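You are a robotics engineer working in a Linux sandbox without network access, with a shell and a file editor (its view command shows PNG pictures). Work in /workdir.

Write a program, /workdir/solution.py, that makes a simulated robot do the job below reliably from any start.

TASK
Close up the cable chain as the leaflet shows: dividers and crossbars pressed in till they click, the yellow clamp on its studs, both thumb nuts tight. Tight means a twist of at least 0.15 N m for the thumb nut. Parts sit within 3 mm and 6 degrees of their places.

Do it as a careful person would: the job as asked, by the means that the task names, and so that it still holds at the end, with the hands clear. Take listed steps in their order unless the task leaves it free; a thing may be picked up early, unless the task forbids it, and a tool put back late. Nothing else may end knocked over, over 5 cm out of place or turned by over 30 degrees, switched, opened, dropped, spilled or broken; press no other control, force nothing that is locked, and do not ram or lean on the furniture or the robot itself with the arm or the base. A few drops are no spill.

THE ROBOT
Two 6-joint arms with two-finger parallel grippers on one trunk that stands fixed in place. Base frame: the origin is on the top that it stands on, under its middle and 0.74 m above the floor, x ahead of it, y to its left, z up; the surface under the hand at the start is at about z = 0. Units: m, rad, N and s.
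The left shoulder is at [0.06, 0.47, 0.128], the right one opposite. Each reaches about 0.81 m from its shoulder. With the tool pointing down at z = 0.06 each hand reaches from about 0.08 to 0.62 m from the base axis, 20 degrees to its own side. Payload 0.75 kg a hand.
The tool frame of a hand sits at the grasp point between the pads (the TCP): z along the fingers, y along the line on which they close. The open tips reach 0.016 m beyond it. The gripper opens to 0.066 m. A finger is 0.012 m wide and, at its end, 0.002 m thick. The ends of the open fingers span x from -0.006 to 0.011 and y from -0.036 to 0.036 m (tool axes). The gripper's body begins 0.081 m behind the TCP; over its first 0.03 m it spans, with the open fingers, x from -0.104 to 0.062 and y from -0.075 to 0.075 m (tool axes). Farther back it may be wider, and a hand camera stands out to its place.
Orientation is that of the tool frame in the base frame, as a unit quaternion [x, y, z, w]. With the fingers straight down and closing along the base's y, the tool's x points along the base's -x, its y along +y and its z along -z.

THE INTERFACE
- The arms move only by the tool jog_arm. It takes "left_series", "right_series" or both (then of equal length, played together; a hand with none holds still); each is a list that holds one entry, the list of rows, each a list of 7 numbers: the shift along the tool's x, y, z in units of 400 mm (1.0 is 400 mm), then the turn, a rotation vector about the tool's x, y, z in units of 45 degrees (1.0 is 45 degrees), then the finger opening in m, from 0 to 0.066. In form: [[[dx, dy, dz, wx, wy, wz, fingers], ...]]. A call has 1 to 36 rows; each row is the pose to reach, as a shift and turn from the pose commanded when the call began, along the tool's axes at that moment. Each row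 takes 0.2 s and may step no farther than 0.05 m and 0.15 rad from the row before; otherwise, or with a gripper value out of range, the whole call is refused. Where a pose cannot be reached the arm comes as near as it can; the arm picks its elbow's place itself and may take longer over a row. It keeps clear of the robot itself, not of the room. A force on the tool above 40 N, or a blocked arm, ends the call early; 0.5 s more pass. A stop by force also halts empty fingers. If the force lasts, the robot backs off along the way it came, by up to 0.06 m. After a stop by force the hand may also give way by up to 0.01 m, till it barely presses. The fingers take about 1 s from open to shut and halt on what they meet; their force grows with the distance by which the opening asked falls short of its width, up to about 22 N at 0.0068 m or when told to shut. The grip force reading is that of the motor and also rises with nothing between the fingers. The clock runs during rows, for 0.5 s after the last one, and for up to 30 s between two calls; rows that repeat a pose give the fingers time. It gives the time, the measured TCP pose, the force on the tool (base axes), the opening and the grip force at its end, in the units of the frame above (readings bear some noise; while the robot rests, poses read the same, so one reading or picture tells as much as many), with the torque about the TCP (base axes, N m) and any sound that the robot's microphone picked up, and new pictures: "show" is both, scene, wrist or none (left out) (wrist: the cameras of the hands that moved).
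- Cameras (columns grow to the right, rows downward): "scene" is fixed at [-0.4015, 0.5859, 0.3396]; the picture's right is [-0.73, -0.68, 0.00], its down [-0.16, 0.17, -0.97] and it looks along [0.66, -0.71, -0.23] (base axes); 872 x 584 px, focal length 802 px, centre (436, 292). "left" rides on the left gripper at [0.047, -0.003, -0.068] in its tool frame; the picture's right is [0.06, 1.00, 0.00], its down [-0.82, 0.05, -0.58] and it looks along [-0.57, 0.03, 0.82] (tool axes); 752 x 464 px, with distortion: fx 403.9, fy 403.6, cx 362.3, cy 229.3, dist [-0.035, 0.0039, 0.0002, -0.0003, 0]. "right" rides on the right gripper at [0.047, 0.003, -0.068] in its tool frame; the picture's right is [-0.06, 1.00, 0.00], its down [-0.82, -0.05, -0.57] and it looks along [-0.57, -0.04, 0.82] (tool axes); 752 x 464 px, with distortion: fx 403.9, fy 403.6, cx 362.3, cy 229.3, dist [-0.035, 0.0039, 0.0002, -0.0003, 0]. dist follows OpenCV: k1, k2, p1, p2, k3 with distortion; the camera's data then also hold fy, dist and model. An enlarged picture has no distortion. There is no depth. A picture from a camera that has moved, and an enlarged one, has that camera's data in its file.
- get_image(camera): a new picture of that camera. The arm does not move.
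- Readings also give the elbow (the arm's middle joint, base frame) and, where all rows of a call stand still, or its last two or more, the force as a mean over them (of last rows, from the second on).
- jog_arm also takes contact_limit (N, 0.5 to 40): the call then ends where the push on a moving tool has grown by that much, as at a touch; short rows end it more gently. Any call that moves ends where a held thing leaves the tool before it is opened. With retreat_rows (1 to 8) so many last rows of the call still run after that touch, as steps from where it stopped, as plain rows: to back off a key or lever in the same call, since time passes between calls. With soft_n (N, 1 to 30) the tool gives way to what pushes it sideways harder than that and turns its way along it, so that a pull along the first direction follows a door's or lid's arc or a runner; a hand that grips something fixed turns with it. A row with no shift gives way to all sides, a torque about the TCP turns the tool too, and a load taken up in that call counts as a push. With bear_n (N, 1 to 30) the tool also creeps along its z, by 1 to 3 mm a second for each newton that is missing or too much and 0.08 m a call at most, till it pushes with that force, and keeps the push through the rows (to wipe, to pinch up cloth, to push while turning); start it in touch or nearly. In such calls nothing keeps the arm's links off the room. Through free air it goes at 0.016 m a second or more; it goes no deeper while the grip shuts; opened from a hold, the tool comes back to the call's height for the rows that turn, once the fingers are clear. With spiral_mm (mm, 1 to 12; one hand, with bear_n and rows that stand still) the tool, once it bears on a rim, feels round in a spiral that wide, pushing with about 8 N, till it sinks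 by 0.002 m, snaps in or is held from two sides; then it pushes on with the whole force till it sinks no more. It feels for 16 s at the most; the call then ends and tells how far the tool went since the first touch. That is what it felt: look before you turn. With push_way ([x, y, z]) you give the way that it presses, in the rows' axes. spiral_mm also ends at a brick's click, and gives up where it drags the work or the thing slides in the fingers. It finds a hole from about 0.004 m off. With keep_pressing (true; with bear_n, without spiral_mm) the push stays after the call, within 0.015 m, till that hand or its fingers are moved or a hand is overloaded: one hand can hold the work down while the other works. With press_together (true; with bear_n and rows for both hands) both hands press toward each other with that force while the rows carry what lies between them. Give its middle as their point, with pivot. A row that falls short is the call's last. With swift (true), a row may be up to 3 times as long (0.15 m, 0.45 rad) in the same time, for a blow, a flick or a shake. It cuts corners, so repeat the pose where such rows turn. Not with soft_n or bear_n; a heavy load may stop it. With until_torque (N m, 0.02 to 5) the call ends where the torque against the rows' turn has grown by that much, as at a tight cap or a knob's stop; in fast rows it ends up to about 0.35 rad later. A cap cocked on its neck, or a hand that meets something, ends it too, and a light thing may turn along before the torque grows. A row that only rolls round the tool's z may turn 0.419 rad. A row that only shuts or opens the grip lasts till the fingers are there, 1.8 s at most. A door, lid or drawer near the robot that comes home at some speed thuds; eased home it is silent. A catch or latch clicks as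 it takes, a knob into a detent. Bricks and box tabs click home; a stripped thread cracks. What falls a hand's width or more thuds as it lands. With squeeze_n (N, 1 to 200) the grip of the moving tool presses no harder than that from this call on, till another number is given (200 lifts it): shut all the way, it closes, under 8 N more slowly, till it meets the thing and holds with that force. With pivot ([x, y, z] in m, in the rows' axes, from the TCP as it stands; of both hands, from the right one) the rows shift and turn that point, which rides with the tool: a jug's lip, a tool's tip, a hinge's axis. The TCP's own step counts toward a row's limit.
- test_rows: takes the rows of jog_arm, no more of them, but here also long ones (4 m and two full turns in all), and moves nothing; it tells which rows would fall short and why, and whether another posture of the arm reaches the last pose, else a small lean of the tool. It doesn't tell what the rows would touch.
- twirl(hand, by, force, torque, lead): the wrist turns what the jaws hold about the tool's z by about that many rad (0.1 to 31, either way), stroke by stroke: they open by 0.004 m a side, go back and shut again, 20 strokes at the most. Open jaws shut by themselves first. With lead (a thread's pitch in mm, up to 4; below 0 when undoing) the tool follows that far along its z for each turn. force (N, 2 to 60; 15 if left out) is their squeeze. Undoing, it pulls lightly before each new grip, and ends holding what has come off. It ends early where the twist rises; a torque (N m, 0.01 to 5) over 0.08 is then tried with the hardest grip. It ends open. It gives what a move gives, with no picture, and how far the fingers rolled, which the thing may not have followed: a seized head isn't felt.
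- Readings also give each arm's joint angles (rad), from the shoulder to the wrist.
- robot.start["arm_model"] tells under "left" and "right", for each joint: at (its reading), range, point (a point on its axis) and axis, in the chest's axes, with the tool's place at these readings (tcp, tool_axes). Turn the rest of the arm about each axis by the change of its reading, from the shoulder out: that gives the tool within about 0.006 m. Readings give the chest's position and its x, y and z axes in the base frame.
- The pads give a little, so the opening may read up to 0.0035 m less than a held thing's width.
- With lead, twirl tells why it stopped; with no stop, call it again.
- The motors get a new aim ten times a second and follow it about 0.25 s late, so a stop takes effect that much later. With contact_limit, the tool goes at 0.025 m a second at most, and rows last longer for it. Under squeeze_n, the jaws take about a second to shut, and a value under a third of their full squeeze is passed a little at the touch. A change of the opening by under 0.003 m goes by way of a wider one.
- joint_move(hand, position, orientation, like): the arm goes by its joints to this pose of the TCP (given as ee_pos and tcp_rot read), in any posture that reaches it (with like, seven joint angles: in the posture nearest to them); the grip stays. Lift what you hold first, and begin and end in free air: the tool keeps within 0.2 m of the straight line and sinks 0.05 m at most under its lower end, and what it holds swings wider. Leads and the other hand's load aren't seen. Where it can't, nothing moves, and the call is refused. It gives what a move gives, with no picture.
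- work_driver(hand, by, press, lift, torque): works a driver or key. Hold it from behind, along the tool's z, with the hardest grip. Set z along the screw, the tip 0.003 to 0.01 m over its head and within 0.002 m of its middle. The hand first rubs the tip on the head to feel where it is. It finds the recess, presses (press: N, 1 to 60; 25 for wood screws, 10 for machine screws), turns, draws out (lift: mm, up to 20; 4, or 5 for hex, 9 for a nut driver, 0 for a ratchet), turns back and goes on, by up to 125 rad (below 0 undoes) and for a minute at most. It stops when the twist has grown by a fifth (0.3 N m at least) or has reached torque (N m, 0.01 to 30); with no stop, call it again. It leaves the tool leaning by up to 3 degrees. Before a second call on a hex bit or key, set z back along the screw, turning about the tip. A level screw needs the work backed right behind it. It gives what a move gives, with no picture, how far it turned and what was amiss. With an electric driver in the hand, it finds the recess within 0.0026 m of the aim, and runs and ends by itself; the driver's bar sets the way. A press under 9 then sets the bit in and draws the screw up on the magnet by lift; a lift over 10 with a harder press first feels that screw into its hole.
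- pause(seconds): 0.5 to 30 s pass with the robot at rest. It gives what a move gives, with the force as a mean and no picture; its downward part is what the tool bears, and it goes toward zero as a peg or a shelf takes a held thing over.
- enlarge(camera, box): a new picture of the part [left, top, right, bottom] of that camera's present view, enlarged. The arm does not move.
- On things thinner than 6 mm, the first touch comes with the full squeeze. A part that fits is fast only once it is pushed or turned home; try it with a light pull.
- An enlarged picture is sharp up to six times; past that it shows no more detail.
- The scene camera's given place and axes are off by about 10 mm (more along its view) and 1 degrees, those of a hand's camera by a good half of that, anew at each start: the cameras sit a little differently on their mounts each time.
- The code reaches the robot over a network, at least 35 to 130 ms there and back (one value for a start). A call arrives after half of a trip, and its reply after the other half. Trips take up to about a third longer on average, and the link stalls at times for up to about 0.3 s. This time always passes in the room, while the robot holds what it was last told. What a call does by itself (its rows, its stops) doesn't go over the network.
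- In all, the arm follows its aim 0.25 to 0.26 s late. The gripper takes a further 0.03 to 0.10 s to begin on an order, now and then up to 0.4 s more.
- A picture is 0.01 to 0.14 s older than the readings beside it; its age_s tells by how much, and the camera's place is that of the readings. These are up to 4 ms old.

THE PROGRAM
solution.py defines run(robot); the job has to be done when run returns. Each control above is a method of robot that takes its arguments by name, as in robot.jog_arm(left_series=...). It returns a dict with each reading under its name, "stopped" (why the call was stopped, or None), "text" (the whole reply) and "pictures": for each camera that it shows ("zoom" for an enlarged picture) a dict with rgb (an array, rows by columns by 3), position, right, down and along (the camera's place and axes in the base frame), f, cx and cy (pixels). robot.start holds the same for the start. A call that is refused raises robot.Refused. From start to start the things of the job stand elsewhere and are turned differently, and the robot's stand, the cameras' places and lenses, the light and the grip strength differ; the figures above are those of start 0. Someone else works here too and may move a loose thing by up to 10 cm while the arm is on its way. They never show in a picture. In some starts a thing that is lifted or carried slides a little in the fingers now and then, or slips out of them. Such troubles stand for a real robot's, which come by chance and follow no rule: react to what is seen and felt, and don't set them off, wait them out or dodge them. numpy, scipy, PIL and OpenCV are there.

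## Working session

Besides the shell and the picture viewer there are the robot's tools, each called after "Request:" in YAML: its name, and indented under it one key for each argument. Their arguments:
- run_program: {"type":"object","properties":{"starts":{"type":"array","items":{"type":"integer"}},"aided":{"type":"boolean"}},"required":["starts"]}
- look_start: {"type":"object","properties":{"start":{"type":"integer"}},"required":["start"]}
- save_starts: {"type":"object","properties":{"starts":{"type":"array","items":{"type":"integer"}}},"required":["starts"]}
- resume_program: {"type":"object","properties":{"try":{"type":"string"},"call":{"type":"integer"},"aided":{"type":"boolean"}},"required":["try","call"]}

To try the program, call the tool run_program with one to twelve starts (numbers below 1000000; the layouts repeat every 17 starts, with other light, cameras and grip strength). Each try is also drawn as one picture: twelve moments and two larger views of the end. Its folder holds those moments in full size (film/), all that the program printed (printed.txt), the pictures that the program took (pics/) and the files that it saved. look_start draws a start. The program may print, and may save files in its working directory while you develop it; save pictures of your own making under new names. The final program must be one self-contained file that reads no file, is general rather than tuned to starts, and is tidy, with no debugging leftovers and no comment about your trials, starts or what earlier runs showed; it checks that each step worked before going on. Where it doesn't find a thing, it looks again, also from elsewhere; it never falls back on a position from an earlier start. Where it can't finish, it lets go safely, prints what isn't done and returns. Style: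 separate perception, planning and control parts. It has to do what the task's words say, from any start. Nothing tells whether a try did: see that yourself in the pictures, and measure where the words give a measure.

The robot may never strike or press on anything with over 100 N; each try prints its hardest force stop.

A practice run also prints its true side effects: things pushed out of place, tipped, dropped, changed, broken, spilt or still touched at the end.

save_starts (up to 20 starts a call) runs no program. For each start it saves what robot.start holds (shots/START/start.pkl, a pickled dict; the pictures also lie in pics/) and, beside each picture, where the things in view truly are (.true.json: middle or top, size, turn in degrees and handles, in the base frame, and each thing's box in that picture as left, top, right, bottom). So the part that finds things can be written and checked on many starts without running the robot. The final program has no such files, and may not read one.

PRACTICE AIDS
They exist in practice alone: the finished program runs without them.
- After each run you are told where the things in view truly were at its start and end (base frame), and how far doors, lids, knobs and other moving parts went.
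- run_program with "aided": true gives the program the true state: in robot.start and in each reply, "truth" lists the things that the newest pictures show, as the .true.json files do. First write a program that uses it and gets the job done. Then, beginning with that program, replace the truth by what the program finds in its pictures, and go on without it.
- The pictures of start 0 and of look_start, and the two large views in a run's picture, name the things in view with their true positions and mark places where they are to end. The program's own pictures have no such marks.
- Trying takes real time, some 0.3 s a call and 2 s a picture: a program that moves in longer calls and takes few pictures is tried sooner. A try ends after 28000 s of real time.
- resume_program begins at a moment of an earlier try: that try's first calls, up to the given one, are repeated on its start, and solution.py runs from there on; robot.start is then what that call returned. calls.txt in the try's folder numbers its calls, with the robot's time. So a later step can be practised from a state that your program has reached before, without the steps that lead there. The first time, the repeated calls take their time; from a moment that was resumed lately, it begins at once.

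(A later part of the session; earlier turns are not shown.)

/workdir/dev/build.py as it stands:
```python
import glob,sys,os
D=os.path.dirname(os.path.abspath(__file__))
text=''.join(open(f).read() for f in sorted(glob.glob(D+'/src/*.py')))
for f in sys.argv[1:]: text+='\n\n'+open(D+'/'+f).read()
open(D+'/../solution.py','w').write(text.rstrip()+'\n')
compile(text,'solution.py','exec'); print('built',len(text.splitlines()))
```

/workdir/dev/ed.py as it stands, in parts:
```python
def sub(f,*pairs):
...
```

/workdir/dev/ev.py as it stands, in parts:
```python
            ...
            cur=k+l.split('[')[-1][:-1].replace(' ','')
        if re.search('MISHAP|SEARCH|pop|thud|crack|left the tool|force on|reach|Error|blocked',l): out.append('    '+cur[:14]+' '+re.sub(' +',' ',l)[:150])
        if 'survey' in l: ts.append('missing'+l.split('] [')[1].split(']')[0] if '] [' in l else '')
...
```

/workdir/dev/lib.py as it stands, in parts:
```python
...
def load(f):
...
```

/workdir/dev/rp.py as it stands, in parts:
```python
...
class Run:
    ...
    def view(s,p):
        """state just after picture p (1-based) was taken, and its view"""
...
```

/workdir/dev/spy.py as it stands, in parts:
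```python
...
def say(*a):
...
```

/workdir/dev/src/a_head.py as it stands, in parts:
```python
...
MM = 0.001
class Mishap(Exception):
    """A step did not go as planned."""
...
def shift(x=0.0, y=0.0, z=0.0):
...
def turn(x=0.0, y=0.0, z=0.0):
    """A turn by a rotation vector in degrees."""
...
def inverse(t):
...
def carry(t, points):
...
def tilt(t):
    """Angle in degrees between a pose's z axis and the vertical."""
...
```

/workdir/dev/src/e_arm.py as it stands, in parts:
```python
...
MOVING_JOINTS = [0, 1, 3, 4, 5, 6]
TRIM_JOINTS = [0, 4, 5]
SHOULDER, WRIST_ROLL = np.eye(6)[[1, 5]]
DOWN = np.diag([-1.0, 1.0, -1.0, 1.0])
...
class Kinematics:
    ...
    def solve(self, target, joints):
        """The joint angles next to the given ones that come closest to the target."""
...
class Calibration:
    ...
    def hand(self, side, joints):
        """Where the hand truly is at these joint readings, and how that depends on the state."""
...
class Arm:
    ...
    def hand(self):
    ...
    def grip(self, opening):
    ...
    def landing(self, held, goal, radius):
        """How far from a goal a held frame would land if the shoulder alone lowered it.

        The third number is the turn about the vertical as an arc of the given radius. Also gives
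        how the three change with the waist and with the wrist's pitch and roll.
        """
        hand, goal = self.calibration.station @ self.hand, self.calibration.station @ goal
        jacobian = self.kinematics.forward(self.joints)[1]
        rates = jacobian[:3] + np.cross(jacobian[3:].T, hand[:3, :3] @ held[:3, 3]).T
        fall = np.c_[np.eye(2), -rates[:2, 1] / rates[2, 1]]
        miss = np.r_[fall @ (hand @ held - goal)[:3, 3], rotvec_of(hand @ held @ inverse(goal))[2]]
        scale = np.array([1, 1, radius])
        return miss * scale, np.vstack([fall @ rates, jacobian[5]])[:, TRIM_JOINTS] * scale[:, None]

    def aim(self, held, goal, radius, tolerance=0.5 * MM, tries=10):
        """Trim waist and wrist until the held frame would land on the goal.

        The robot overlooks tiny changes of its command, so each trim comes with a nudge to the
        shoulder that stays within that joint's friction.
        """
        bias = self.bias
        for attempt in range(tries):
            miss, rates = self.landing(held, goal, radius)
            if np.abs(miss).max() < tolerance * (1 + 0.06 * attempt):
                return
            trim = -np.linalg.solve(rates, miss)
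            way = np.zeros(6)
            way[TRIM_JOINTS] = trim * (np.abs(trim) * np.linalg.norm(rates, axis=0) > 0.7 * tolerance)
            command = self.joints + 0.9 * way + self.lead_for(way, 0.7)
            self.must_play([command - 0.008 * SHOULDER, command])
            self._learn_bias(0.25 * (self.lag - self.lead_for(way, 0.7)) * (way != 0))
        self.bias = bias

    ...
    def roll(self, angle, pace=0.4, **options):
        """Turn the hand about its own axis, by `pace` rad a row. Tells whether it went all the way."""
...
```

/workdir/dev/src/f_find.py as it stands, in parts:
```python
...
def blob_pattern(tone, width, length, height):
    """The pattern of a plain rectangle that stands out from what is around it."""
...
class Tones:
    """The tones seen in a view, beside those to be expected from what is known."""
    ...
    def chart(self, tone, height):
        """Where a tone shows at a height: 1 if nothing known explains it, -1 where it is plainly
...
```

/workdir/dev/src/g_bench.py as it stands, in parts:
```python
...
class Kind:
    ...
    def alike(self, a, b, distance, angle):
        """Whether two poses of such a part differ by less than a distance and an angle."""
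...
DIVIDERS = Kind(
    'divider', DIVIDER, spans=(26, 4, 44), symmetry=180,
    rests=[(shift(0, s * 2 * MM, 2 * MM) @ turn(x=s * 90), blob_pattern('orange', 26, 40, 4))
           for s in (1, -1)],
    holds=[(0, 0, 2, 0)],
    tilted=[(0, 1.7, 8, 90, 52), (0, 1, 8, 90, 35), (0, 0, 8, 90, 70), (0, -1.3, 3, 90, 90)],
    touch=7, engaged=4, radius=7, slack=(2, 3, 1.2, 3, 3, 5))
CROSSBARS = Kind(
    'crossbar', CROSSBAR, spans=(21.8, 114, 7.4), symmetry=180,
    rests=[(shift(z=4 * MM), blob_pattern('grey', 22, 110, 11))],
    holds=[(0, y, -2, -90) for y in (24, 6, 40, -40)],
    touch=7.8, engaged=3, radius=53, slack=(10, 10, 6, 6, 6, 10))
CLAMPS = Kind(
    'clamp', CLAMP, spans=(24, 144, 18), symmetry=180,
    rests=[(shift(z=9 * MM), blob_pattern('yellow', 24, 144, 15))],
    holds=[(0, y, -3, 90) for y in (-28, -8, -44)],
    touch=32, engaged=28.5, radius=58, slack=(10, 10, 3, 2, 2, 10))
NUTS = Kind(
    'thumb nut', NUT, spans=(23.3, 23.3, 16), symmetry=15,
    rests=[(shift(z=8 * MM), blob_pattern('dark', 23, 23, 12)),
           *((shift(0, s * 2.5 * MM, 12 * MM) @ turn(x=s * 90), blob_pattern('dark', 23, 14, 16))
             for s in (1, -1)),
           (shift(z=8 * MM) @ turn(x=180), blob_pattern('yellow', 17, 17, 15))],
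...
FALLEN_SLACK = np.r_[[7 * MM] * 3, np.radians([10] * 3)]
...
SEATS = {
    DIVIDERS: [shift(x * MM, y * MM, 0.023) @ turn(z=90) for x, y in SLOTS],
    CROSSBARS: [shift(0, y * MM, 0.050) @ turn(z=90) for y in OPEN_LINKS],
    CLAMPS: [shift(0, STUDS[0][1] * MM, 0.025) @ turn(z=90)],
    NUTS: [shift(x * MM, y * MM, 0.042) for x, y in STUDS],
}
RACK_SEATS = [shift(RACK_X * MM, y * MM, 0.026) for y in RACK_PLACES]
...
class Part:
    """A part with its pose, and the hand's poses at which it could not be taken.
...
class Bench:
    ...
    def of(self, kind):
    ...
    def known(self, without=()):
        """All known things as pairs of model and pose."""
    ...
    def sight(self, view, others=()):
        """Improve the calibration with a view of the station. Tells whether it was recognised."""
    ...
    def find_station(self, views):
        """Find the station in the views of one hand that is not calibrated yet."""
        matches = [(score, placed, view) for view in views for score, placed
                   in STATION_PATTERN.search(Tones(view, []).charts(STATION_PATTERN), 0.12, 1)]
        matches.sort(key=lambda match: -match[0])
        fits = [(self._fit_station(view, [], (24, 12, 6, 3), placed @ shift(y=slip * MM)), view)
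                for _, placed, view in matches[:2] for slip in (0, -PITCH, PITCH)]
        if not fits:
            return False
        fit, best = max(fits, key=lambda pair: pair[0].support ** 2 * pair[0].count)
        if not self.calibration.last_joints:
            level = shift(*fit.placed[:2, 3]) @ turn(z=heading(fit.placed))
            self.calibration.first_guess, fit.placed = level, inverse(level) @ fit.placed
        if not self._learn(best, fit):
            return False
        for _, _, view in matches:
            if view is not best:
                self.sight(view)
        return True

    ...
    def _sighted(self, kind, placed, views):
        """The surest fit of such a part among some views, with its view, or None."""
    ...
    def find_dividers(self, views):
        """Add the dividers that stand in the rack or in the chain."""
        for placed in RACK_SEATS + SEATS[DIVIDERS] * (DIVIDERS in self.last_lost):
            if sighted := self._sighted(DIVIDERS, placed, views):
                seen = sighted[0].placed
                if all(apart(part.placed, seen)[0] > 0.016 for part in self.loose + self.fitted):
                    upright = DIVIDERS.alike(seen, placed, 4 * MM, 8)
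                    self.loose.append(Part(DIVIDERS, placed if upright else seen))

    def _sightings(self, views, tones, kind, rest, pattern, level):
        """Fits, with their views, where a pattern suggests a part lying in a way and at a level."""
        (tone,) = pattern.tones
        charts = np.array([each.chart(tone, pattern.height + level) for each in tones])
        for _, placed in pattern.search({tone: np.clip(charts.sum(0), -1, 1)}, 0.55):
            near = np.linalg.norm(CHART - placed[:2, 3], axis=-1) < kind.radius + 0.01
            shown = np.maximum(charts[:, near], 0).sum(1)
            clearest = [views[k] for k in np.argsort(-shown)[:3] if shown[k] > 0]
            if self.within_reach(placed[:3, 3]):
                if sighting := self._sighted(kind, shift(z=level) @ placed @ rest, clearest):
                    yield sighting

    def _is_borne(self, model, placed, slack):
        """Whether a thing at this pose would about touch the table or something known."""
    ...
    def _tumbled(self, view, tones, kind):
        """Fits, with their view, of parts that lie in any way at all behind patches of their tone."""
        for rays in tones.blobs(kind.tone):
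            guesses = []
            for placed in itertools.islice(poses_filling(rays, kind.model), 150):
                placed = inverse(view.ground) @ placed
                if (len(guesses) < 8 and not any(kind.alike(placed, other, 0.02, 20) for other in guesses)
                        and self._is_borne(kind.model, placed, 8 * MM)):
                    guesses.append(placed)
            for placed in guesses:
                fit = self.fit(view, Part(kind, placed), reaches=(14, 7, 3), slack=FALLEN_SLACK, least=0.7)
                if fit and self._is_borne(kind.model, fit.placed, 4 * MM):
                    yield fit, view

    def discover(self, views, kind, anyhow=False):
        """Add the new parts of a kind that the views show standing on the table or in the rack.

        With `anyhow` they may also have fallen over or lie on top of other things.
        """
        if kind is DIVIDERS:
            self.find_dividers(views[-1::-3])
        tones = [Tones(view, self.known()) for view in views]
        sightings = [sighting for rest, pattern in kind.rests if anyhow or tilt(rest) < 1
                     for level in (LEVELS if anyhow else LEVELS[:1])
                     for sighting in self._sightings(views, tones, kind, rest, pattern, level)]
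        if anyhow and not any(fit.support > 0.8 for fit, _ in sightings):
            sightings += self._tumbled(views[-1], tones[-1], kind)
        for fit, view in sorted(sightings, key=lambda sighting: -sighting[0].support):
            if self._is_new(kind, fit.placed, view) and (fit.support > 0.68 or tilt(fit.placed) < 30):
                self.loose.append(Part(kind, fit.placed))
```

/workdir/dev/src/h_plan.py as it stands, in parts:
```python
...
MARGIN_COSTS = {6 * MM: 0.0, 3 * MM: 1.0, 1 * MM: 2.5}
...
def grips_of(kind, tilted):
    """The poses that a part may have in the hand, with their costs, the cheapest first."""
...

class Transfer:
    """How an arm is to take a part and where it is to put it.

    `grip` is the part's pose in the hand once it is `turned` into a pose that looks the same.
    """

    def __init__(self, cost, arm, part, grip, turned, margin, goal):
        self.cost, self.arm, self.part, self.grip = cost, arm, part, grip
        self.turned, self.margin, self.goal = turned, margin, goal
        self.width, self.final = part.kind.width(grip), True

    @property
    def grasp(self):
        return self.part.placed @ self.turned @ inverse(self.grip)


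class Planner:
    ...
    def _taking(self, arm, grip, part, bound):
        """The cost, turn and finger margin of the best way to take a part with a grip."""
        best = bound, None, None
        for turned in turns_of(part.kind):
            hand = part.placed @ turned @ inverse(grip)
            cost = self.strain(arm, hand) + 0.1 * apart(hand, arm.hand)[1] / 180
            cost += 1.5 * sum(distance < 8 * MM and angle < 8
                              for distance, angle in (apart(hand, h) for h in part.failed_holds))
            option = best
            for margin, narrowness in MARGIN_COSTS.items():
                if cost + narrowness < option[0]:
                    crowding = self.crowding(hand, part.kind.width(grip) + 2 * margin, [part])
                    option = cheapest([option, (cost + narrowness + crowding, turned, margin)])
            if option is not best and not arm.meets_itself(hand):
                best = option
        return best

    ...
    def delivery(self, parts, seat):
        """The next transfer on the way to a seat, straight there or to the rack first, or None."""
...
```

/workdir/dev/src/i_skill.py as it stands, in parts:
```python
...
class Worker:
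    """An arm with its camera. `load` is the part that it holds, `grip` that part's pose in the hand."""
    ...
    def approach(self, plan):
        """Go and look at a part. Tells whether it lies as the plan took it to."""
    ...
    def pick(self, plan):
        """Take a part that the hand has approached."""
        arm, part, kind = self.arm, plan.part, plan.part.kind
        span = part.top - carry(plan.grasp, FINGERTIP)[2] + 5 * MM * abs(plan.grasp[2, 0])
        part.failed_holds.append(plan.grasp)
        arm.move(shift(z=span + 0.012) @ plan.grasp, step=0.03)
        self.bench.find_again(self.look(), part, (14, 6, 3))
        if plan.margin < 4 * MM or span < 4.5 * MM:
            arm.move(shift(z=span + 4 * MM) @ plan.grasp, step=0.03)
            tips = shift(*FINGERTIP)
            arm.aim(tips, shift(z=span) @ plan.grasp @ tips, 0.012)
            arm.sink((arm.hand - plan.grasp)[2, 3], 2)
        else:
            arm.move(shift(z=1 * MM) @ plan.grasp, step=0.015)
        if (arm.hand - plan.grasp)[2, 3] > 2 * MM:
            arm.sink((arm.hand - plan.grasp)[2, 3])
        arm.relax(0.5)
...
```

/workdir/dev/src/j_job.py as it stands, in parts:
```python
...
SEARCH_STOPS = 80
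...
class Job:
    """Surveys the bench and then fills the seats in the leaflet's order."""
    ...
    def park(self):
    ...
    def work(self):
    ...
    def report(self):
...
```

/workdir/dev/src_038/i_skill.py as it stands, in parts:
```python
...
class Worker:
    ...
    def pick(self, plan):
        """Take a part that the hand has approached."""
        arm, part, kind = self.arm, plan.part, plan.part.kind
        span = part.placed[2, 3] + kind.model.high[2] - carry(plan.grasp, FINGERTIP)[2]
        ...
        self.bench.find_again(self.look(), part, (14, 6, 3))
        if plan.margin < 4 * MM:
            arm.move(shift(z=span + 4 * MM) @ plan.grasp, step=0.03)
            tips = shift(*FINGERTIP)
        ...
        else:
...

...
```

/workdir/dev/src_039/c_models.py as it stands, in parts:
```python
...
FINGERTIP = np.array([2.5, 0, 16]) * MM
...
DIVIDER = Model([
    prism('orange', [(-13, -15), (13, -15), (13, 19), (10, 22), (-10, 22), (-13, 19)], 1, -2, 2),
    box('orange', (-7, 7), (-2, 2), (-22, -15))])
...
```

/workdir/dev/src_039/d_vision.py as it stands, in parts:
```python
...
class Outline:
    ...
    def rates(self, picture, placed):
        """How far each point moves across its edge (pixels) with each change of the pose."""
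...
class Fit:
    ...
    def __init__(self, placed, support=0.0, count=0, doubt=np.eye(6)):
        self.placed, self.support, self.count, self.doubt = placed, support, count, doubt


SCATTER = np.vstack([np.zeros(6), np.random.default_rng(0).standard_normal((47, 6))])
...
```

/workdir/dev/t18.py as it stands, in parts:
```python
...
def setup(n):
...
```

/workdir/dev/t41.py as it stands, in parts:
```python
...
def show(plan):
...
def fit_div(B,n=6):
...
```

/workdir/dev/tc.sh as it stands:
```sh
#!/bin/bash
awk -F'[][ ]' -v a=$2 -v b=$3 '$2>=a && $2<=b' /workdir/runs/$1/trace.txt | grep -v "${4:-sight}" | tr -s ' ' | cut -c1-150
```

```bash
cd /workdir/dev; cat > _e.py <<'E'
from ed import sub
sub('g_bench.py',
'''                if (len(guesses) < 8 and not any(kind.alike(placed, other, 0.02, 20) for other in guesses)
                        and self._is_borne(kind.model, placed, 8 * MM)):
                    guesses.append(placed)
            for placed in guesses:
                fit = self.fit(view, Part(kind, placed), reaches=(14, 7, 3), slack=FALLEN_SLACK, least=0.7)
                if fit and self._is_borne(kind.model, fit.placed, 4 * MM):
                    yield fit, view
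''','''                if (len(guesses) < 14 and not any(kind.alike(placed, other, 0.02, 15) for other in guesses)
                        and self._is_borne(kind.model, placed, 7 * MM)):
                    guesses.append(placed)
            fits = [self.fit(view, Part(kind, placed), reaches=(14, 7, 3), slack=FALLEN_SLACK, least=0.7)
                    for placed in guesses]
            fits = [fit for fit in fits if fit and self._is_borne(kind.model, fit.placed, 3.5 * MM)]
            if fits:
                yield max(fits, key=lambda fit: fit.merit), view
''',
"        fit, best = max(fits, key=lambda pair: pair[0].support ** 2 * pair[0].count)\n","        fit, best = max(fits, key=lambda pair: pair[0].merit)\n",
'''        for placed in RACK_SEATS + SEATS[DIVIDERS] * (DIVIDERS in self.last_lost):
            if sighted := self._sighted(DIVIDERS, placed, views):
''','''        lost = DIVIDERS in self.last_lost
        for placed in RACK_SEATS + SEATS[DIVIDERS] * lost:
            if (sighted := self._sighted(DIVIDERS, placed, views)) and sighted[0].support > 0.75 * lost:
''',
'''    tilted=[(0, 1.7, 8, 90, 52), (0, 1, 8, 90, 35), (0, 0, 8, 90, 70), (0, -1.3, 3, 90, 90)],
''','''    tilted=[(0, 1.7, 8, 90, 52), (0, 1, 8, 90, 35), (0, 0, 8, 90, 70), (0, -1.3, 3, 90, 90),
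            *((s * 3, 0, z, 0, s * lean) for z, lean in ((7, 50), (3, 90), (-4, 130)) for s in (1, -1))],
''',
'''    rests=[(shift(0, s * 2 * MM, 2 * MM) @ turn(x=s * 90), blob_pattern('orange', 26, 40, 4))
           for s in (1, -1)],
''','''    rests=[*((shift(0, s * 2 * MM, 2 * MM) @ turn(x=s * 90), blob_pattern('orange', 26, 40, 4))
             for s in (1, -1)),
           *((shift(z=13 * MM) @ turn(x=s * 90) @ turn(z=90), None) for s in (1, -1))],
''',
"        sightings = [sighting for rest, pattern in kind.rests if anyhow or tilt(rest) < 1\n",
"        sightings = [sighting for rest, pattern in kind.rests if pattern and (anyhow or tilt(rest) < 1)\n",
"        (tone,) = pattern.tones\n        charts = np.array([each.chart(tone,","        (tone,) = pattern.tones\n        charts = np.array([each.chart(tone,")
sub('d_vision.py','''        self.placed, self.support, self.count, self.doubt = placed, support, count, doubt
''','''        self.placed, self.support, self.count, self.doubt = placed, support, count, doubt
        self.merit = support ** 2 * count
''')
sub('h_plan.py',
'''class Transfer:
''','''def overlap(part, hand):
    """How far below a part's top the lowest corner of the fingertips lies."""
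    return part.top - carry(hand, FINGERTIP)[2] + 5 * MM * abs(hand[2, 0])


class Transfer:
''',
'''            for margin, narrowness in MARGIN_COSTS.items():
                if cost + narrowness < option[0]:
''','''            for margin, narrowness in MARGIN_COSTS.items():
                if cost + narrowness < option[0] and (margin < 4 * MM or overlap(part, hand) > 4.5 * MM):
''',
'''        """The cost, turn and finger margin of the best way to take a part with a grip."""
''','''        """The cost, turn and finger margin of the best way to take a part with a grip.

        Beside a thin part the fingers have to stay close, to land on what it lies on.
        """
''')
sub('i_skill.py',
"        span = part.top - carry(plan.grasp, FINGERTIP)[2] + 5 * MM * abs(plan.grasp[2, 0])\n","        span = overlap(part, plan.grasp)\n",
"        if plan.margin < 4 * MM or span < 4.5 * MM:\n","        if plan.margin < 4 * MM:\n")
sub('e_arm.py',
"TRIM_JOINTS = [0, 4, 5]\n","TRIM_JOINTS = {(0, 4, 5): 1.0, (0, 3, 5): 0.7, (0, 2, 5): 0.3}    # and how finely they move\n",
'''        how the three change with the waist and with the wrist's pitch and roll.
''','''        how the three change with each joint.
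''',
"np.vstack([fall @ rates, jacobian[5]])[:, TRIM_JOINTS] * scale[:, None]","np.vstack([fall @ rates, jacobian[5]]) * scale[:, None]",
'''        """Trim waist and wrist until the held frame would land on the goal.
''','''        """Trim the three joints best fit for it until the held frame would land on the goal.
''',
'''            trim = -np.linalg.solve(rates, miss)
            way = np.zeros(6)
            way[TRIM_JOINTS] = trim * (np.abs(trim) * np.linalg.norm(rates, axis=0) > 0.7 * tolerance)
''','''            chosen = max(TRIM_JOINTS, key=lambda k: TRIM_JOINTS[k] * abs(np.linalg.det(rates[:, k])))
            way = np.zeros(6)
            way[list(chosen)] = -np.linalg.solve(rates[:, chosen], miss)
            way *= np.abs(way) * np.linalg.norm(rates, axis=0) > 0.7 * tolerance
''')
E
python3 _e.py; python3 build.py; python3 - <<'E'
from rp import *
for r in DIVIDERS.rests: print(r[0][2,:3].round(2), tilt(r[0]), carry(r[0],DIVIDER.corners)[:,2].min())
for c,g in grips_of(DIVIDERS,True)[7:]:
    for r,_ in DIVIDERS.rests[:1]+DIVIDERS.rests[2:3]:
        h=r@inverse(g); print('%.1f'%c,'lean %.0f'%tilt(h@DOWN),'overlap %.1f'%(1000*overlap(Part(DIVIDERS,r),h)),end=' | ')
    print()
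E
python3 t44.py 044_start209:38:0 044_start209:39:0 044_start209:40:0 044_start209:69:0; cat t42.py
```

```text
built 2269
[0. 1. 0.] 89.99999999999999 -4.7704895589362195e-18
[ 0. -1.  0.] 89.99999999999999 -4.7704895589362195e-18
[1. 0. 0.] 89.99999999999999 -3.469446951953614e-18
[-1. -0.  0.] 89.99999999999999 -3.469446951953614e-18
8.0 lean 38 overlap 3.4 | 8.0 lean 90 overlap 13.0 | 
8.3 lean 55 overlap 5.1 | 8.3 lean 90 overlap 13.0 | 
8.6 lean 20 overlap 3.7 | 8.6 lean 90 overlap 13.0 | 
8.9 lean 0 overlap 3.3 | 8.9 lean 90 overlap 13.0 | 
9.2 lean 90 overlap 2.0 | 9.2 lean 40 overlap 13.2 | 
9.5 lean 90 overlap 2.0 | 9.5 lean 140 overlap 19.2 | 
9.8 lean 90 overlap 2.0 | 9.8 lean 0 overlap 10.0 | 
10.1 lean 90 overlap 2.0 | 10.1 lean 180 overlap 16.0 | 
10.4 lean 90 overlap 2.0 | 10.4 lean 40 overlap 13.2 | 
10.7 lean 90 overlap 2.0 | 10.7 lean 140 overlap 19.2 | 
044_start209:38:0 [582, 282] 1.2s
    0.97 112 [  10.98 -144.77   32.36] up [0.8, 0.13, -0.59]
    0.77 92 [-95.81 -46.58   4.11] up [0.03, 1.0, 0.02]
044_start209:39:0 [706] 0.5s
    0.79 116 [  11.19 -146.2    31.54] up [-0.82, -0.13, -0.56]
044_start209:40:0 [390, 315] 0.7s
    0.83 111 [  11.09 -144.67   32.52] up [0.79, 0.14, -0.59]
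    0.70 18 [-90.98 -68.03  20.33] up [0.4, 0.17, 0.9]
044_start209:69:0 [963, 260, 126] 0.9s
from t41 import *
rng=np.random.default_rng(int(sys.argv[1]))
for k in range(int(sys.argv[2])):
    n=rng.integers(17); B,arms,P=setup(n); t=time.time()
    kind=[DIVIDERS,NUTS][int(sys.argv[3])]
    if kind is DIVIDERS:
        i=rng.integers(6); fit_div(B,i); part=B.of(DIVIDERS)[0]; seat=SEATS[kind][i]
        x=rng.choice([rng.uniform(-115,-85),rng.uniform(-25,25),rng.uniform(-230,-195),rng.uniform(85,95)]); y=rng.uniform(-160,110); lev=24 if abs(x)<50 else 0
        part.placed=shift(x*MM,y*MM,lev*MM)@turn(z=rng.uniform(0,360))@kind.rests[0][0]
    else:
        for kk in (DIVIDERS,CROSSBARS,CLAMPS):
            for p,q in zip(B.of(kk),SEATS[kk]): p.placed=q; B.loose.remove(p); B.fitted.append(p)
        part=B.of(NUTS)[0]; seat=SEATS[kind][k%2]; x,y=rng.uniform(-120,100),rng.uniform(-380,-290)
        part.placed=shift(x*MM,y*MM)@turn(z=rng.uniform(0,360))@kind.rests[rng.choice([1,3])][0]
    if clearance(carry(part.placed,kind.model.surface)+[0,0,.001],B.known([part]),.01)<0: continue
    print(n,(part.placed[:3,3]*1000).round(),'top dir',round(np.degrees(np.arctan2(*part.placed[1::-1,2]))),'tilt',round(tilt(part.placed)))
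    for _ in range(4):
        plan=P.delivery([part],seat); print('     ',show(plan),'%.0fs'%(time.time()-t))
        if not plan or plan.final: break
        part.placed=plan.goal
```

```bash
cd /workdir/dev; cat > _e.py <<'E'
from ed import sub
sub('g_bench.py',
'''            fits = [fit for fit in fits if fit and self._is_borne(kind.model, fit.placed, 3.5 * MM)]
''','''            fits = [fit for fit in fits
                    if fit and fit.merit > 25 and self._is_borne(kind.model, fit.placed, 3.5 * MM)]
''')
E
python3 _e.py; python3 build.py; sed -i 's/Arm(\([A-Za-z_]*\), *\([a-z]*\), *\([A-Za-z.]*\))/Arm(\1,\2,\3,Ear())/' t41.py t18.py; cat t41.py | head -30; cat > t47.py <<'E'
from t41 import *
from rp import Run
B,arms,P=setup(209%17); fit_div(B,4); part=B.of(DIVIDERS)[0]
R=Run('044_start209'); w,v=R.view(38); RB=R.job.bench; RB.sight(v); RB.loose=[q for q in RB.loose if q.kind is not DIVIDERS]
part.placed=next(RB._tumbled(v,Tones(v,RB.known()),DIVIDERS))[0].placed; t=time.time()
for _ in range(5):
    plan=P.delivery([part],SEATS[DIVIDERS][4]); print('     ',show(plan),'%.0fs'%(time.time()-t))
    if not plan or plan.final: break
    part.placed=plan.goal
E
python3 t47.py; timeout 500 python3 t42.py 1 6 1
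```

```text
built 2270
from t18 import *
def show(plan):
    if not plan: return 'NONE'
    H=plan.goal@inverse(plan.grip); G=plan.grasp
    return '%s cost %.1f m%d pick yaw %d lean %d tilt %d -> put yaw %d lean %d at %s tilt %d'%(plan.arm.side,plan.cost,plan.margin*1000,heading(G@DOWN),lean(G),tilt(G@DOWN),heading(H@DOWN),lean(H),(plan.goal[:3,3]*1000).round(),tilt(plan.goal))
def fit_div(B,n=6):
    for p,q in list(zip(B.of(DIVIDERS),SEATS[DIVIDERS]))[:n]: p.placed=q; B.loose.remove(p); B.fitted.append(p)
if __name__=='__main__':
    B,arms,P=setup(0); fit_div(B); t=time.time()
    w=P.in_the_way(CLAMPS,SEATS[CLAMPS][0]); print(len(w),show(P.set_aside(w)),time.time()-t)
    B,arms,P=setup(4); fit_div(B); t=time.time()
    c=B.of(CLAMPS); print(show(P.delivery(c,SEATS[CLAMPS][0])),time.time()-t); a,h,way=P.freeing(c[0]); print(a.side,heading(h@DOWN),lean(h),way[:3,3],time.time()-t)
    c[0].placed=way@c[0].placed; print(show(P.delivery(c,SEATS[CLAMPS][0])),time.time()-t)
      right cost 14.6 m3 pick yaw 83 lean -37 tilt 36 -> put yaw -90 lean 52 at [-150.  -22.   26.] tilt 0 1s
      right cost 0.2 m6 pick yaw 0 lean 0 tilt 0 -> put yaw 89 lean 0 at [  17. -150.   23.] tilt 0 1s
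8 [  89. -367.    8.] top dir -108 tilt 180
      right cost 9.1 m6 pick yaw -33 lean 42 tilt 42 -> put yaw 90 lean -48 at [-150.  -90.   23.] tilt 89 14s
      left cost 8.3 m6 pick yaw -90 lean -42 tilt 41 -> put yaw 135 lean 48 at [-150.  -44.   19.] tilt 0 35s
      right cost 0.8 m6 pick yaw 0 lean -10 tilt 9 -> put yaw 75 lean -10 at [ -58. -215.   42.] tilt 0 36s
4 [ -28. -308.   12.] top dir 57 tilt 90
      right cost 8.8 m6 pick yaw -122 lean 0 tilt 14 -> put yaw 90 lean 0 at [-150.  -41.   23.] tilt 89 11s
      right cost 8.3 m6 pick yaw 90 lean -42 tilt 41 -> put yaw -105 lean 48 at [-150.  -88.   19.] tilt 0 22s
      right cost 0.2 m6 pick yaw 0 lean 0 tilt 0 -> put yaw 105 lean 0 at [  58. -215.   42.] tilt 0 22s
10 [-114. -312.    8.] top dir 104 tilt 180
      right cost 12.1 m6 pick yaw 103 lean 42 tilt 41 -> put yaw -89 lean -48 at [-150.  -41.   23.] tilt 89 14s
      right cost 8.9 m6 pick yaw 89 lean -42 tilt 41 -> put yaw -135 lean 48 at [-150.   44.   19.] tilt 0 26s
      right cost 0.3 m6 pick yaw 0 lean 0 tilt 0 -> put yaw 75 lean 0 at [ -58. -215.   42.] tilt 0 27s
13 [  53. -355.   12.] top dir 73 tilt 90
      right cost 11.4 m6 pick yaw -106 lean -42 tilt 42 -> put yaw 135 lean 48 at [-150.  -44.   19.] tilt 0 9s
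      right cost 0.3 m6 pick yaw 0 lean 0 tilt 0 -> put yaw 105 lean 0 at [  58. -215.   42.] tilt 0 10s
16 [ -34. -362.   12.] top dir 4 tilt 90
      right cost 8.6 m6 pick yaw 171 lean -40 tilt 44 -> put yaw -120 lean 48 at [-150.  -88.   19.] tilt 0 10s
      right cost 0.2 m6 pick yaw 0 lean 0 tilt 0 -> put yaw 75 lean 0 at [ -58. -215.   42.] tilt 0 10s
0 [ -58. -336.    8.] top dir -97 tilt 180
      right cost 11.6 m6 pick yaw -6 lean 42 tilt 42 -> put yaw -89 lean -48 at [-150.  -85.   23.] tilt 89 12s
      right cost 8.4 m6 pick yaw 89 lean -42 tilt 41 -> put yaw -135 lean 48 at [-150.   44.   19.] tilt 0 23s
      right cost 0.3 m6 pick yaw 0 lean 0 tilt 0 -> put yaw 105 lean 0 at [  58. -215.   42.] tilt 0 23s
```

```bash
cd /workdir/dev; cat > d1.py <<'E'
TRIES=8; SEARCH_STOPS=12; LIMIT=1700
PLAN={}
_travel=Worker.travel
def travel(w,hand):
    if w.load:
        k=w.load.kind; n=sum(p.kind is k for p in w.bench.fitted)
        if n in PLAN.get(k,{}):
            f=PLAN[k].pop(n); a=w.arm
            if f>0:
                h=a.hand.copy(); h[:3,3]+=f*(hand-h)[:3,3]; h[2,3]=max(hand[2,3],.11); _travel(w,h)
            a.grip(a.gap+.012); a.grip(0.0); say(' DROPPED at',a.fingertips*1000); raise Mishap('dropped')
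    return _travel(w,hand)
Worker.travel=travel
def go(robot):
    rng=np.random.default_rng(int(abs(robot.start['left_wrist_force'][0]*1e3+robot.start['right_ee_pos'][1]*1e5))); U=rng.uniform
    PLAN.update({DIVIDERS:{int(rng.integers(6)):U(.05,1)},CLAMPS:{0:U(.01,.9)},NUTS:{int(rng.integers(2)):U(.01,.95)}})
    job=Job(robot); job.open_seats[CROSSBARS]=[]
    job.work(); job.park(); job.report()
E
python3 build.py spy.py d1.py; sed -i "s/MISHAP|SEARCH/DROPPED|MISHAP (?!dropped)|SEARCH/" ev.py
```

```text
built 2382
```

Request:
run_program:
  starts: [211,212,213]

```text
start 211: the program ran to its end; ended at 713 s after 425 calls; force stops 0; side effects: none; picture: runs/045_start211/film.png
truly, at the start (base frame, m): hose clamp middle [0.17, -0.343, 0.009], turned 172.0 degrees; hose divider middle [0.205, 0.085, 0.026], turned 0.0 degrees; hose divider middle [0.205, 0.041, 0.026], turned 0.0 degrees; hose divider middle [0.205, -0.003, 0.026], turned 0.0 degrees; hose divider middle [0.205, -0.047, 0.026], turned 0.0 degrees; hose divider middle [0.205, -0.091, 0.026], turned 0.0 degrees; hose divider middle [0.205, -0.135, 0.026], turned 0.0 degrees; crossbar middle [0.085, 0.288, 0.004], turned 6.0 degrees; crossbar middle [0.166, 0.252, 0.01], turned -22.0 degrees; crossbar middle [0.3, 0.302, 0.012], turned 1.0 degrees; crossbar middle [0.349, 0.302, 0.012], turned -2.0 degrees; crossbar middle [0.505, 0.307, 0.004], turned -8.0 degrees; thumb nut middle [0.409, -0.367, 0.008], turned -16.0 degrees; thumb nut middle [0.205, -0.22, 0.008], turned 9.0 degrees; cable chain leaflet middle [0.596, -0.077, 0.133], turned -88.0 degrees
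truly, at the end (base frame, m): hose clamp middle [0.356, -0.24, 0.025], turned -90.0 degrees; hose divider middle [0.372, 0.065, 0.023], turned -90.0 degrees; hose divider middle [0.338, 0.065, 0.023], turned -90.0 degrees; hose divider middle [0.338, -0.175, 0.023], turned -90.0 degrees; hose divider middle [0.372, -0.055, 0.023], turned 90.0 degrees; hose divider middle [0.338, -0.055, 0.023], turned -90.0 degrees; hose divider middle [0.372, -0.175, 0.023], turned 90.0 degrees; crossbar middle [0.085, 0.288, 0.004], turned 6.0 degrees; crossbar middle [0.166, 0.252, 0.01], turned -22.0 degrees; crossbar middle [0.3, 0.302, 0.012], turned 1.0 degrees; crossbar middle [0.349, 0.302, 0.012], turned -2.0 degrees; crossbar middle [0.505, 0.307, 0.004], turned -8.0 degrees; thumb nut middle [0.413, -0.24, 0.042], turned 173.0 degrees; thumb nut middle [0.297, -0.24, 0.042], turned -102.0 degrees
dropped
dropped
a thumb nut is not where it was
dropped
The cable chain is closed up.
calls 425 pics 79 cpu 64

start 212: the program ran to its end; ended at 773 s after 475 calls; force stops 0; side effects: none; picture: runs/045_start212/film.png
truly, at the start (base frame, m): hose clamp middle [0.12, -0.181, 0.009], turned 62.0 degrees; hose divider middle [0.255, 0.235, 0.026], turned 0.0 degrees; hose divider middle [0.255, 0.191, 0.026], turned 0.0 degrees; hose divider middle [0.255, 0.147, 0.026], turned 0.0 degrees; hose divider middle [0.255, 0.103, 0.026], turned 0.0 degrees; hose divider middle [0.255, 0.059, 0.026], turned 0.0 degrees; hose divider middle [0.255, 0.015, 0.026], turned 0.0 degrees; crossbar middle [0.152, 0.319, 0.004], turned 23.0 degrees; crossbar middle [0.229, 0.392, 0.009], turned -10.0 degrees; crossbar middle [0.349, 0.454, 0.012],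 turned 2.0 degrees; crossbar middle [0.518, 0.357, 0.004], turned 0.0 degrees; crossbar middle [0.498, 0.493, 0.004], turned 22.0 degrees; thumb nut middle [0.487, 0.09, 0.008], turned -88.0 degrees; thumb nut middle [0.419, -0.237, 0.008], turned -150.0 degrees; cable chain leaflet middle [0.644, 0.1, 0.133], turned -90.0 degrees
truly, at the end (base frame, m): hose clamp middle [0.405, -0.09, 0.025], turned 90.0 degrees; hose divider middle [0.422, 0.215, 0.023], turned -90.0 degrees; hose divider middle [0.388, -0.025, 0.023], turned -90.0 degrees; hose divider middle [0.388, 0.215, 0.023], turned 90.0 degrees; hose divider middle [0.422, 0.095, 0.023], turned -90.0 degrees; hose divider middle [0.388, 0.095, 0.023], turned -90.0 degrees; hose divider middle [0.422, -0.025, 0.023], turned -90.0 degrees; crossbar middle [0.152, 0.319, 0.004], turned 23.0 degrees; crossbar middle [0.229, 0.392, 0.009], turned -10.0 degrees; crossbar middle [0.349, 0.454, 0.012], turned 2.0 degrees; crossbar middle [0.518, 0.357, 0.004], turned 0.0 degrees; crossbar middle [0.498, 0.493, 0.004], turned 22.0 degrees; thumb nut middle [0.463, -0.09, 0.042], turned 21.0 degrees; thumb nut middle [0.347, -0.09, 0.042], turned 79.0 degrees
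dropped
dropped
dropped
The cable chain is closed up.
calls 475 pics 75 cpu 97

start 213: the program ran to its end; ended at 794 s after 515 calls; force stops 0; side effects: none; picture: runs/045_start213/film.png
truly, at the start (base frame, m): hose clamp middle [0.23, -0.188, 0.009], turned -16.0 degrees; hose divider middle [0.255, 0.185, 0.026], turned 0.0 degrees; hose divider middle [0.255, 0.141, 0.026], turned 0.0 degrees; hose divider middle [0.255, 0.097, 0.026], turned 0.0 degrees; hose divider middle [0.255, 0.053, 0.026], turned 0.0 degrees; hose divider middle [0.255, 0.009, 0.026], turned 0.0 degrees; hose divider middle [0.255, -0.035, 0.026], turned 0.0 degrees; crossbar middle [0.15, 0.305, 0.004], turned 15.0 degrees; crossbar middle [0.237, 0.343, 0.01], turned -4.0 degrees; crossbar middle [0.35, 0.402, 0.012], turned 1.0 degrees; crossbar middle [0.39, 0.402, 0.012], turned 1.0 degrees; crossbar middle [0.513, 0.359, 0.004], turned -13.0 degrees; thumb nut middle [0.397, -0.23, 0.008], turned -55.0 degrees; thumb nut middle [0.403, -0.348, 0.008], turned 15.0 degrees; cable chain leaflet middle [0.605, -0.028, 0.133], turned -84.0 degrees
truly, at the end (base frame, m): hose clamp middle [0.405, -0.14, 0.025], turned 89.0 degrees; hose divider middle [0.388, 0.165, 0.023], turned 91.0 degrees; hose divider middle [0.422, 0.165, 0.023], turned 90.0 degrees; hose divider middle [0.388, -0.075, 0.023], turned 90.0 degrees; hose divider middle [0.422, 0.045, 0.023], turned 90.0 degrees; hose divider middle [0.388, 0.045, 0.023], turned -90.0 degrees; hose divider middle [0.422, -0.075, 0.023], turned 90.0 degrees; crossbar middle [0.15, 0.305, 0.004], turned 15.0 degrees; crossbar middle [0.237, 0.343, 0.01], turned -4.0 degrees; crossbar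 middle [0.35, 0.402, 0.012], turned 1.0 degrees; crossbar middle [0.39, 0.402, 0.012], turned 1.0 degrees; crossbar middle [0.513, 0.359, 0.004], turned -13.0 degrees; thumb nut middle [0.347, -0.14, 0.042], turned -156.0 degrees; thumb nut middle [0.463, -0.14, 0.042], turned -96.0 degrees
dropped
a divider is not where it was
a divider is not where it was
dropped
dropped
The cable chain is closed up.
calls 515 pics 79 cpu 68
```

```bash
cd /workdir/dev; python3 ev.py 045 24
```

```text
045_start211 L7 missing0, 0, 0, 0 div@62s cla@269s thu@314s end 712s The cable chain is closed up.
    div17.90.23. [40 85s p14] DROPPED at [-8.1 91.2 94.9]
    div17.90.23. [43 88s p14] SEARCH divider [-8.1 91.2 94.9]
    cla0.-215.25. [189 282s p43] DROPPED at [-158.6 -308.2 90.7]
    cla0.-215.25. [192 285s p43] SEARCH clamp [-158.6 -308.2 90.7]
    thu-58.-215.42 [218 317s p50] MISHAP a thumb nut is not where it was
    thu-58.-215.42 [233 334s p52] DROPPED at [ -25.9 -250.8 92.3]
    thu-58.-215.42 [236 337s p52] SEARCH thumb nut [ -25.9 -250.8 92.3]
    thu58.-215.42. [336 530s p65] SEARCH thumb nut [ -25.9 -250.8 92.3]
045_start212 L8 missing0, 0, 0, 0 div@63s cla@307s thu@347s end 773s The cable chain is closed up.
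    div-17.90.23. [65 114s p18] DROPPED at [-122.2 73.2 91.5]
    div-17.90.23. [68 117s p18] SEARCH divider [-122.2 73.2 91.5]
    cla0.-215.25. [216 320s p46] DROPPED at [-171.7 -292.2 94.9]
    cla0.-215.25. [219 323s p46] SEARCH clamp [-171.7 -292.2 94.9]
    thu58.-215.42. [350 533s p61] DROPPED at [-67.1 -67.4 91.5]
    thu58.-215.42. [354 536s p61] SEARCH thumb nut [-67.1 -67.4 91.5]
045_start213 L9 missing0, 0, 0, 0 div@64s cla@400s thu@451s end 794s The cable chain is closed up.
    div17.90.23. [40 88s p14] DROPPED at [ 3. 92.8 89.3]
    div17.90.23. [44 93s p14] SEARCH divider [ 3. 92.8 89.3]
    div17.90.23. [58 120s p18] MISHAP a divider is not where it was
    div17.90.23. [92 175s p26] MISHAP a divider is not where it was
    cla0.-215.25. [267 414s p58] DROPPED at [-159.3 -284.4 93.9]
    cla0.-215.25. [270 416s p58] SEARCH clamp [-159.3 -284.4 93.9]
    thu58.-215.42. [381 598s p72] DROPPED at [ 19.2 -355.4 88. ]
    thu58.-215.42. [385 602s p72] SEARCH thumb nut [ 19.2 -355.4 88. ]
```

```bash
cd /workdir/dev; cat > ap.sh <<'E'
#!/bin/bash
for f in /workdir/runs/$1*/trace.txt; do echo $f | cut -d/ -f4; grep -E "DROPPED|MISHAP|approach.*(False|cost [1-9][0-9]|cost [5-9]\.)|  inspect_" $f | grep -v "MISHAP dropped" | tr -s ' ' | cut -c1-130; done
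E
chmod +x ap.sh; ./ap.sh 045; ./tc.sh 045_start211 236 262 "sight\|NONE\|move\|aim"
```

```text
045_start211
[40 85s p14] DROPPED at [-8.1 91.2 94.9]
[189 282s p43] DROPPED at [-158.6 -308.2 90.7]
[218 317s p50] MISHAP a thumb nut is not where it was
[233 334s p52] DROPPED at [ -25.9 -250.8 92.3]
[245 371s p56] approach left cost 11.0 margin 6 final False part [-129.8 -182.2 11.9] yaw -125>90 lean 48
045_start212
[65 114s p18] DROPPED at [-122.2 73.2 91.5]
[155 245s p35] approach left cost 8.8 margin 6 final False part [-113.4 94.3 8.9] yaw 6>90 lean 35
[216 320s p46] DROPPED at [-171.7 -292.2 94.9]
[339 516s p59] approach left cost 3.4 margin 6 final False part [ 81.6 -35.6 7.5] yaw 179>30 lean 0
[350 533s p61] DROPPED at [-67.1 -67.4 91.5]
[361 557s p64] approach left cost 8.3 margin 6 final False part [-224.9 -22.5 10.9] yaw -98>135 lean 48
[368 578s p65] approach left cost 3.8 margin 6 final False part [-224.5 -16.1 16.8] yaw -42>30 lean 10
[374 594s p66] approach left cost 3.6 margin 6 final False part [-224.1 -22.7 11.1] yaw -95>30 lean 10
045_start213
[40 88s p14] DROPPED at [ 3. 92.8 89.3]
[58 120s p18] MISHAP a divider is not where it was
[92 175s p26] MISHAP a divider is not where it was
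[96 180s p26] approach left cost 9.6 margin 6 final False part [21.5 94.4 34.5] yaw -174>180 lean 50
[267 414s p58] DROPPED at [-159.3 -284.4 93.9]
[381 598s p72] DROPPED at [ 19.2 -355.4 88. ]
[236 337s p52] ===== thumb nut [ -58. -215. 42.]
[236 337s p52] SEARCH thumb nut [ -25.9 -250.8 92.3]
[244 358s p56] fit thumb nut 0.67 36 at [ 90.2 -290.9 30.4] change [ 4.3 -5.6 -0.7 -3. 20.2 3.2]
[245 371s p56] approach left cost 11.0 margin 6 final False part [-129.8 -182.2 11.9] yaw -125>90 lean 48
[247 376s p57] fit thumb nut 0.84 88 at [-130.2 -183.4 11.3] change [ 0.3 0.6 -1.3 -0.3 -0.7 1.2]
[249 377s p58] fit thumb nut 0.89 187 at [-130. -182.5 11.3] change [-0.3 -0.1 0.9 0.2 0.4 0.2]
[253 382s p58] picked gap 22.6 [-0.7 0. 0.3 0. -0.2 0. ]
[253 382s p58] lay_down
[256 393s p59] fit thumb nut 0.93 157 at [-150.8 45.7 37.8] change [ 0.3 0.1 -0.1 0.3 0.4 12.2]
[258 395s p59] sink 2.3 1N load [ 1.2 -0.4 -0.2 -0. -0.1 0.1] F [-0.1 0.4 3.8]
[258 395s p59] release
[262 405s p59] approach right cost 0.3 margin 6 final True part [-148.8 43.6 18.8] yaw 45>75 lean 0
```

```bash
cd /workdir/dev; ./tc.sh 045_start212 354 392 "sight\|NONE\|move\|aim" | cut -c1-125; python3 t32.py 045_start212:64 045_start212:65 045_start212:66 045_start212:67
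```

```text
[354 536s p61] ===== thumb nut [ 58. -215. 42.]
[354 536s p61] SEARCH thumb nut [-67.1 -67.4 91.5]
[356 539s p62] fit thumb nut 0.51 43 at [-208.5 -22.5 32.9] change [-1. -3.1 -0. -6.5 14.4 2.3]
[356 539s p62] fit thumb nut 0.57 46 at [-222.5 -23.1 13.7] change [ 2.5 -1.7 1.9 -9.8 -17.5 2.1]
[356 539s p62] fit thumb nut 0.55 45 at [-221.3 -23.4 15.4] change [-5.4 7.6 5.9 -8.5 20.8 -1.1]
[356 539s p62] fit thumb nut 0.61 44 at [-208.5 -26.5 32.1] change [ -1. 3.9 1. -2.1 -10.4 -1.7]
[360 557s p64] fit thumb nut 0.54 33 at [-228. -16.3 8.7] change [-3. -3.3 -1.2 6.8 7.8 2.2]
[360 557s p64] fit thumb nut 0.74 49 at [-224.9 -22.5 10.9] change [ 0.1 1.1 0. 8.7 -7.2 -4.3]
[360 557s p64] fit thumb nut 0.67 48 at [-219.7 -25.4 17.4] change [ -4.3 5.6 0.5 12.6 -24.9 -8.1]
[360 557s p64] fit thumb nut 0.64 42 at [-204. -32.9 33.6] change [ 1. 2.4 2.1 13.5 -1.7 3.2]
[361 557s p64] approach left cost 8.3 margin 6 final False part [-224.9 -22.5 10.9] yaw -98>135 lean 48
[363 578s p65] fit thumb nut 0.53 49 at [-224.5 -16.1 16.8] change [ 1.7 -4.8 7.1 24.1 6. -7. ]
[364 578s p65] self-collision [-226.6 -9.7 30.8]
[368 578s p65] approach left cost 3.8 margin 6 final False part [-224.5 -16.1 16.8] yaw -42>30 lean 10
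[370 594s p66] fit thumb nut 0.86 92 at [-224.1 -22.7 11.1] change [-0.4 1. -8.7 0.9 18.4 -7.4]
[374 594s p66] approach left cost 3.6 margin 6 final False part [-224.1 -22.7 11.1] yaw -95>30 lean 10
[376 610s p67] fit thumb nut 0.68 65 at [-224.5 -22.9 11.5] change [-0.2 -0.5 0. -0.2 -0.1 -1.6]
[378 612s p68] fit thumb nut 0.78 97 at [-224.6 -22.2 11.5] change [-0.4 0.3 0.5 1.1 2.6 0.1]
[380 615s p68] sink 2.5 0N tips [-226.9 -20.3 8.5] F [-1.3 2.4 3.1]
[383 618s p68] picked gap 22.4 [-1.5 0. 0.9 0. -0.4 0. ]
[383 618s p68] lay_down
[385 625s p69] fit thumb nut 0.83 136 at [-147.5 -89.4 38.3] change [ -0.5 0.1 0.1 1. -2.5 -15.8]
[387 628s p69] sink 0.3 1N load [ 2. 1.6 -0.1 0.6 -0.2 0.2] F [-1.2 1.3 4.6]
[387 628s p69] release
[391 636s p69] approach right cost 0.2 margin 6 final True part [-148. -86.4 18.9] yaw 45>105 lean 0
045_start212:64 [-254.13  194.43    3.16    1.09   -0.08   22.95] None
045_start212:65 [-224.95  -22.46   10.9   -81.11   -8.83    2.28] (array([-222.94,  -20.8 ,   13.1 ,  -75.13,  -12.66,    5.85]), np.float64(0.5149308770359643), np.int64(50))
045_start212:66 [-224.51  -16.06   16.78  -56.38   -7.82   -5.62] (array([-223.93,  -22.73,   11.32,  -53.15,    6.34,  -18.97]), np.float64(0.8315884775946519), np.int64(87))
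045_start212:67 [-224.13  -22.74   11.11  -53.39    5.37  -21.28] (array([-224.54,  -22.76,   11.64,  -53.8 ,    4.63,  -22.53]), np.float64(0.6915809402016023), np.int64(68))
```

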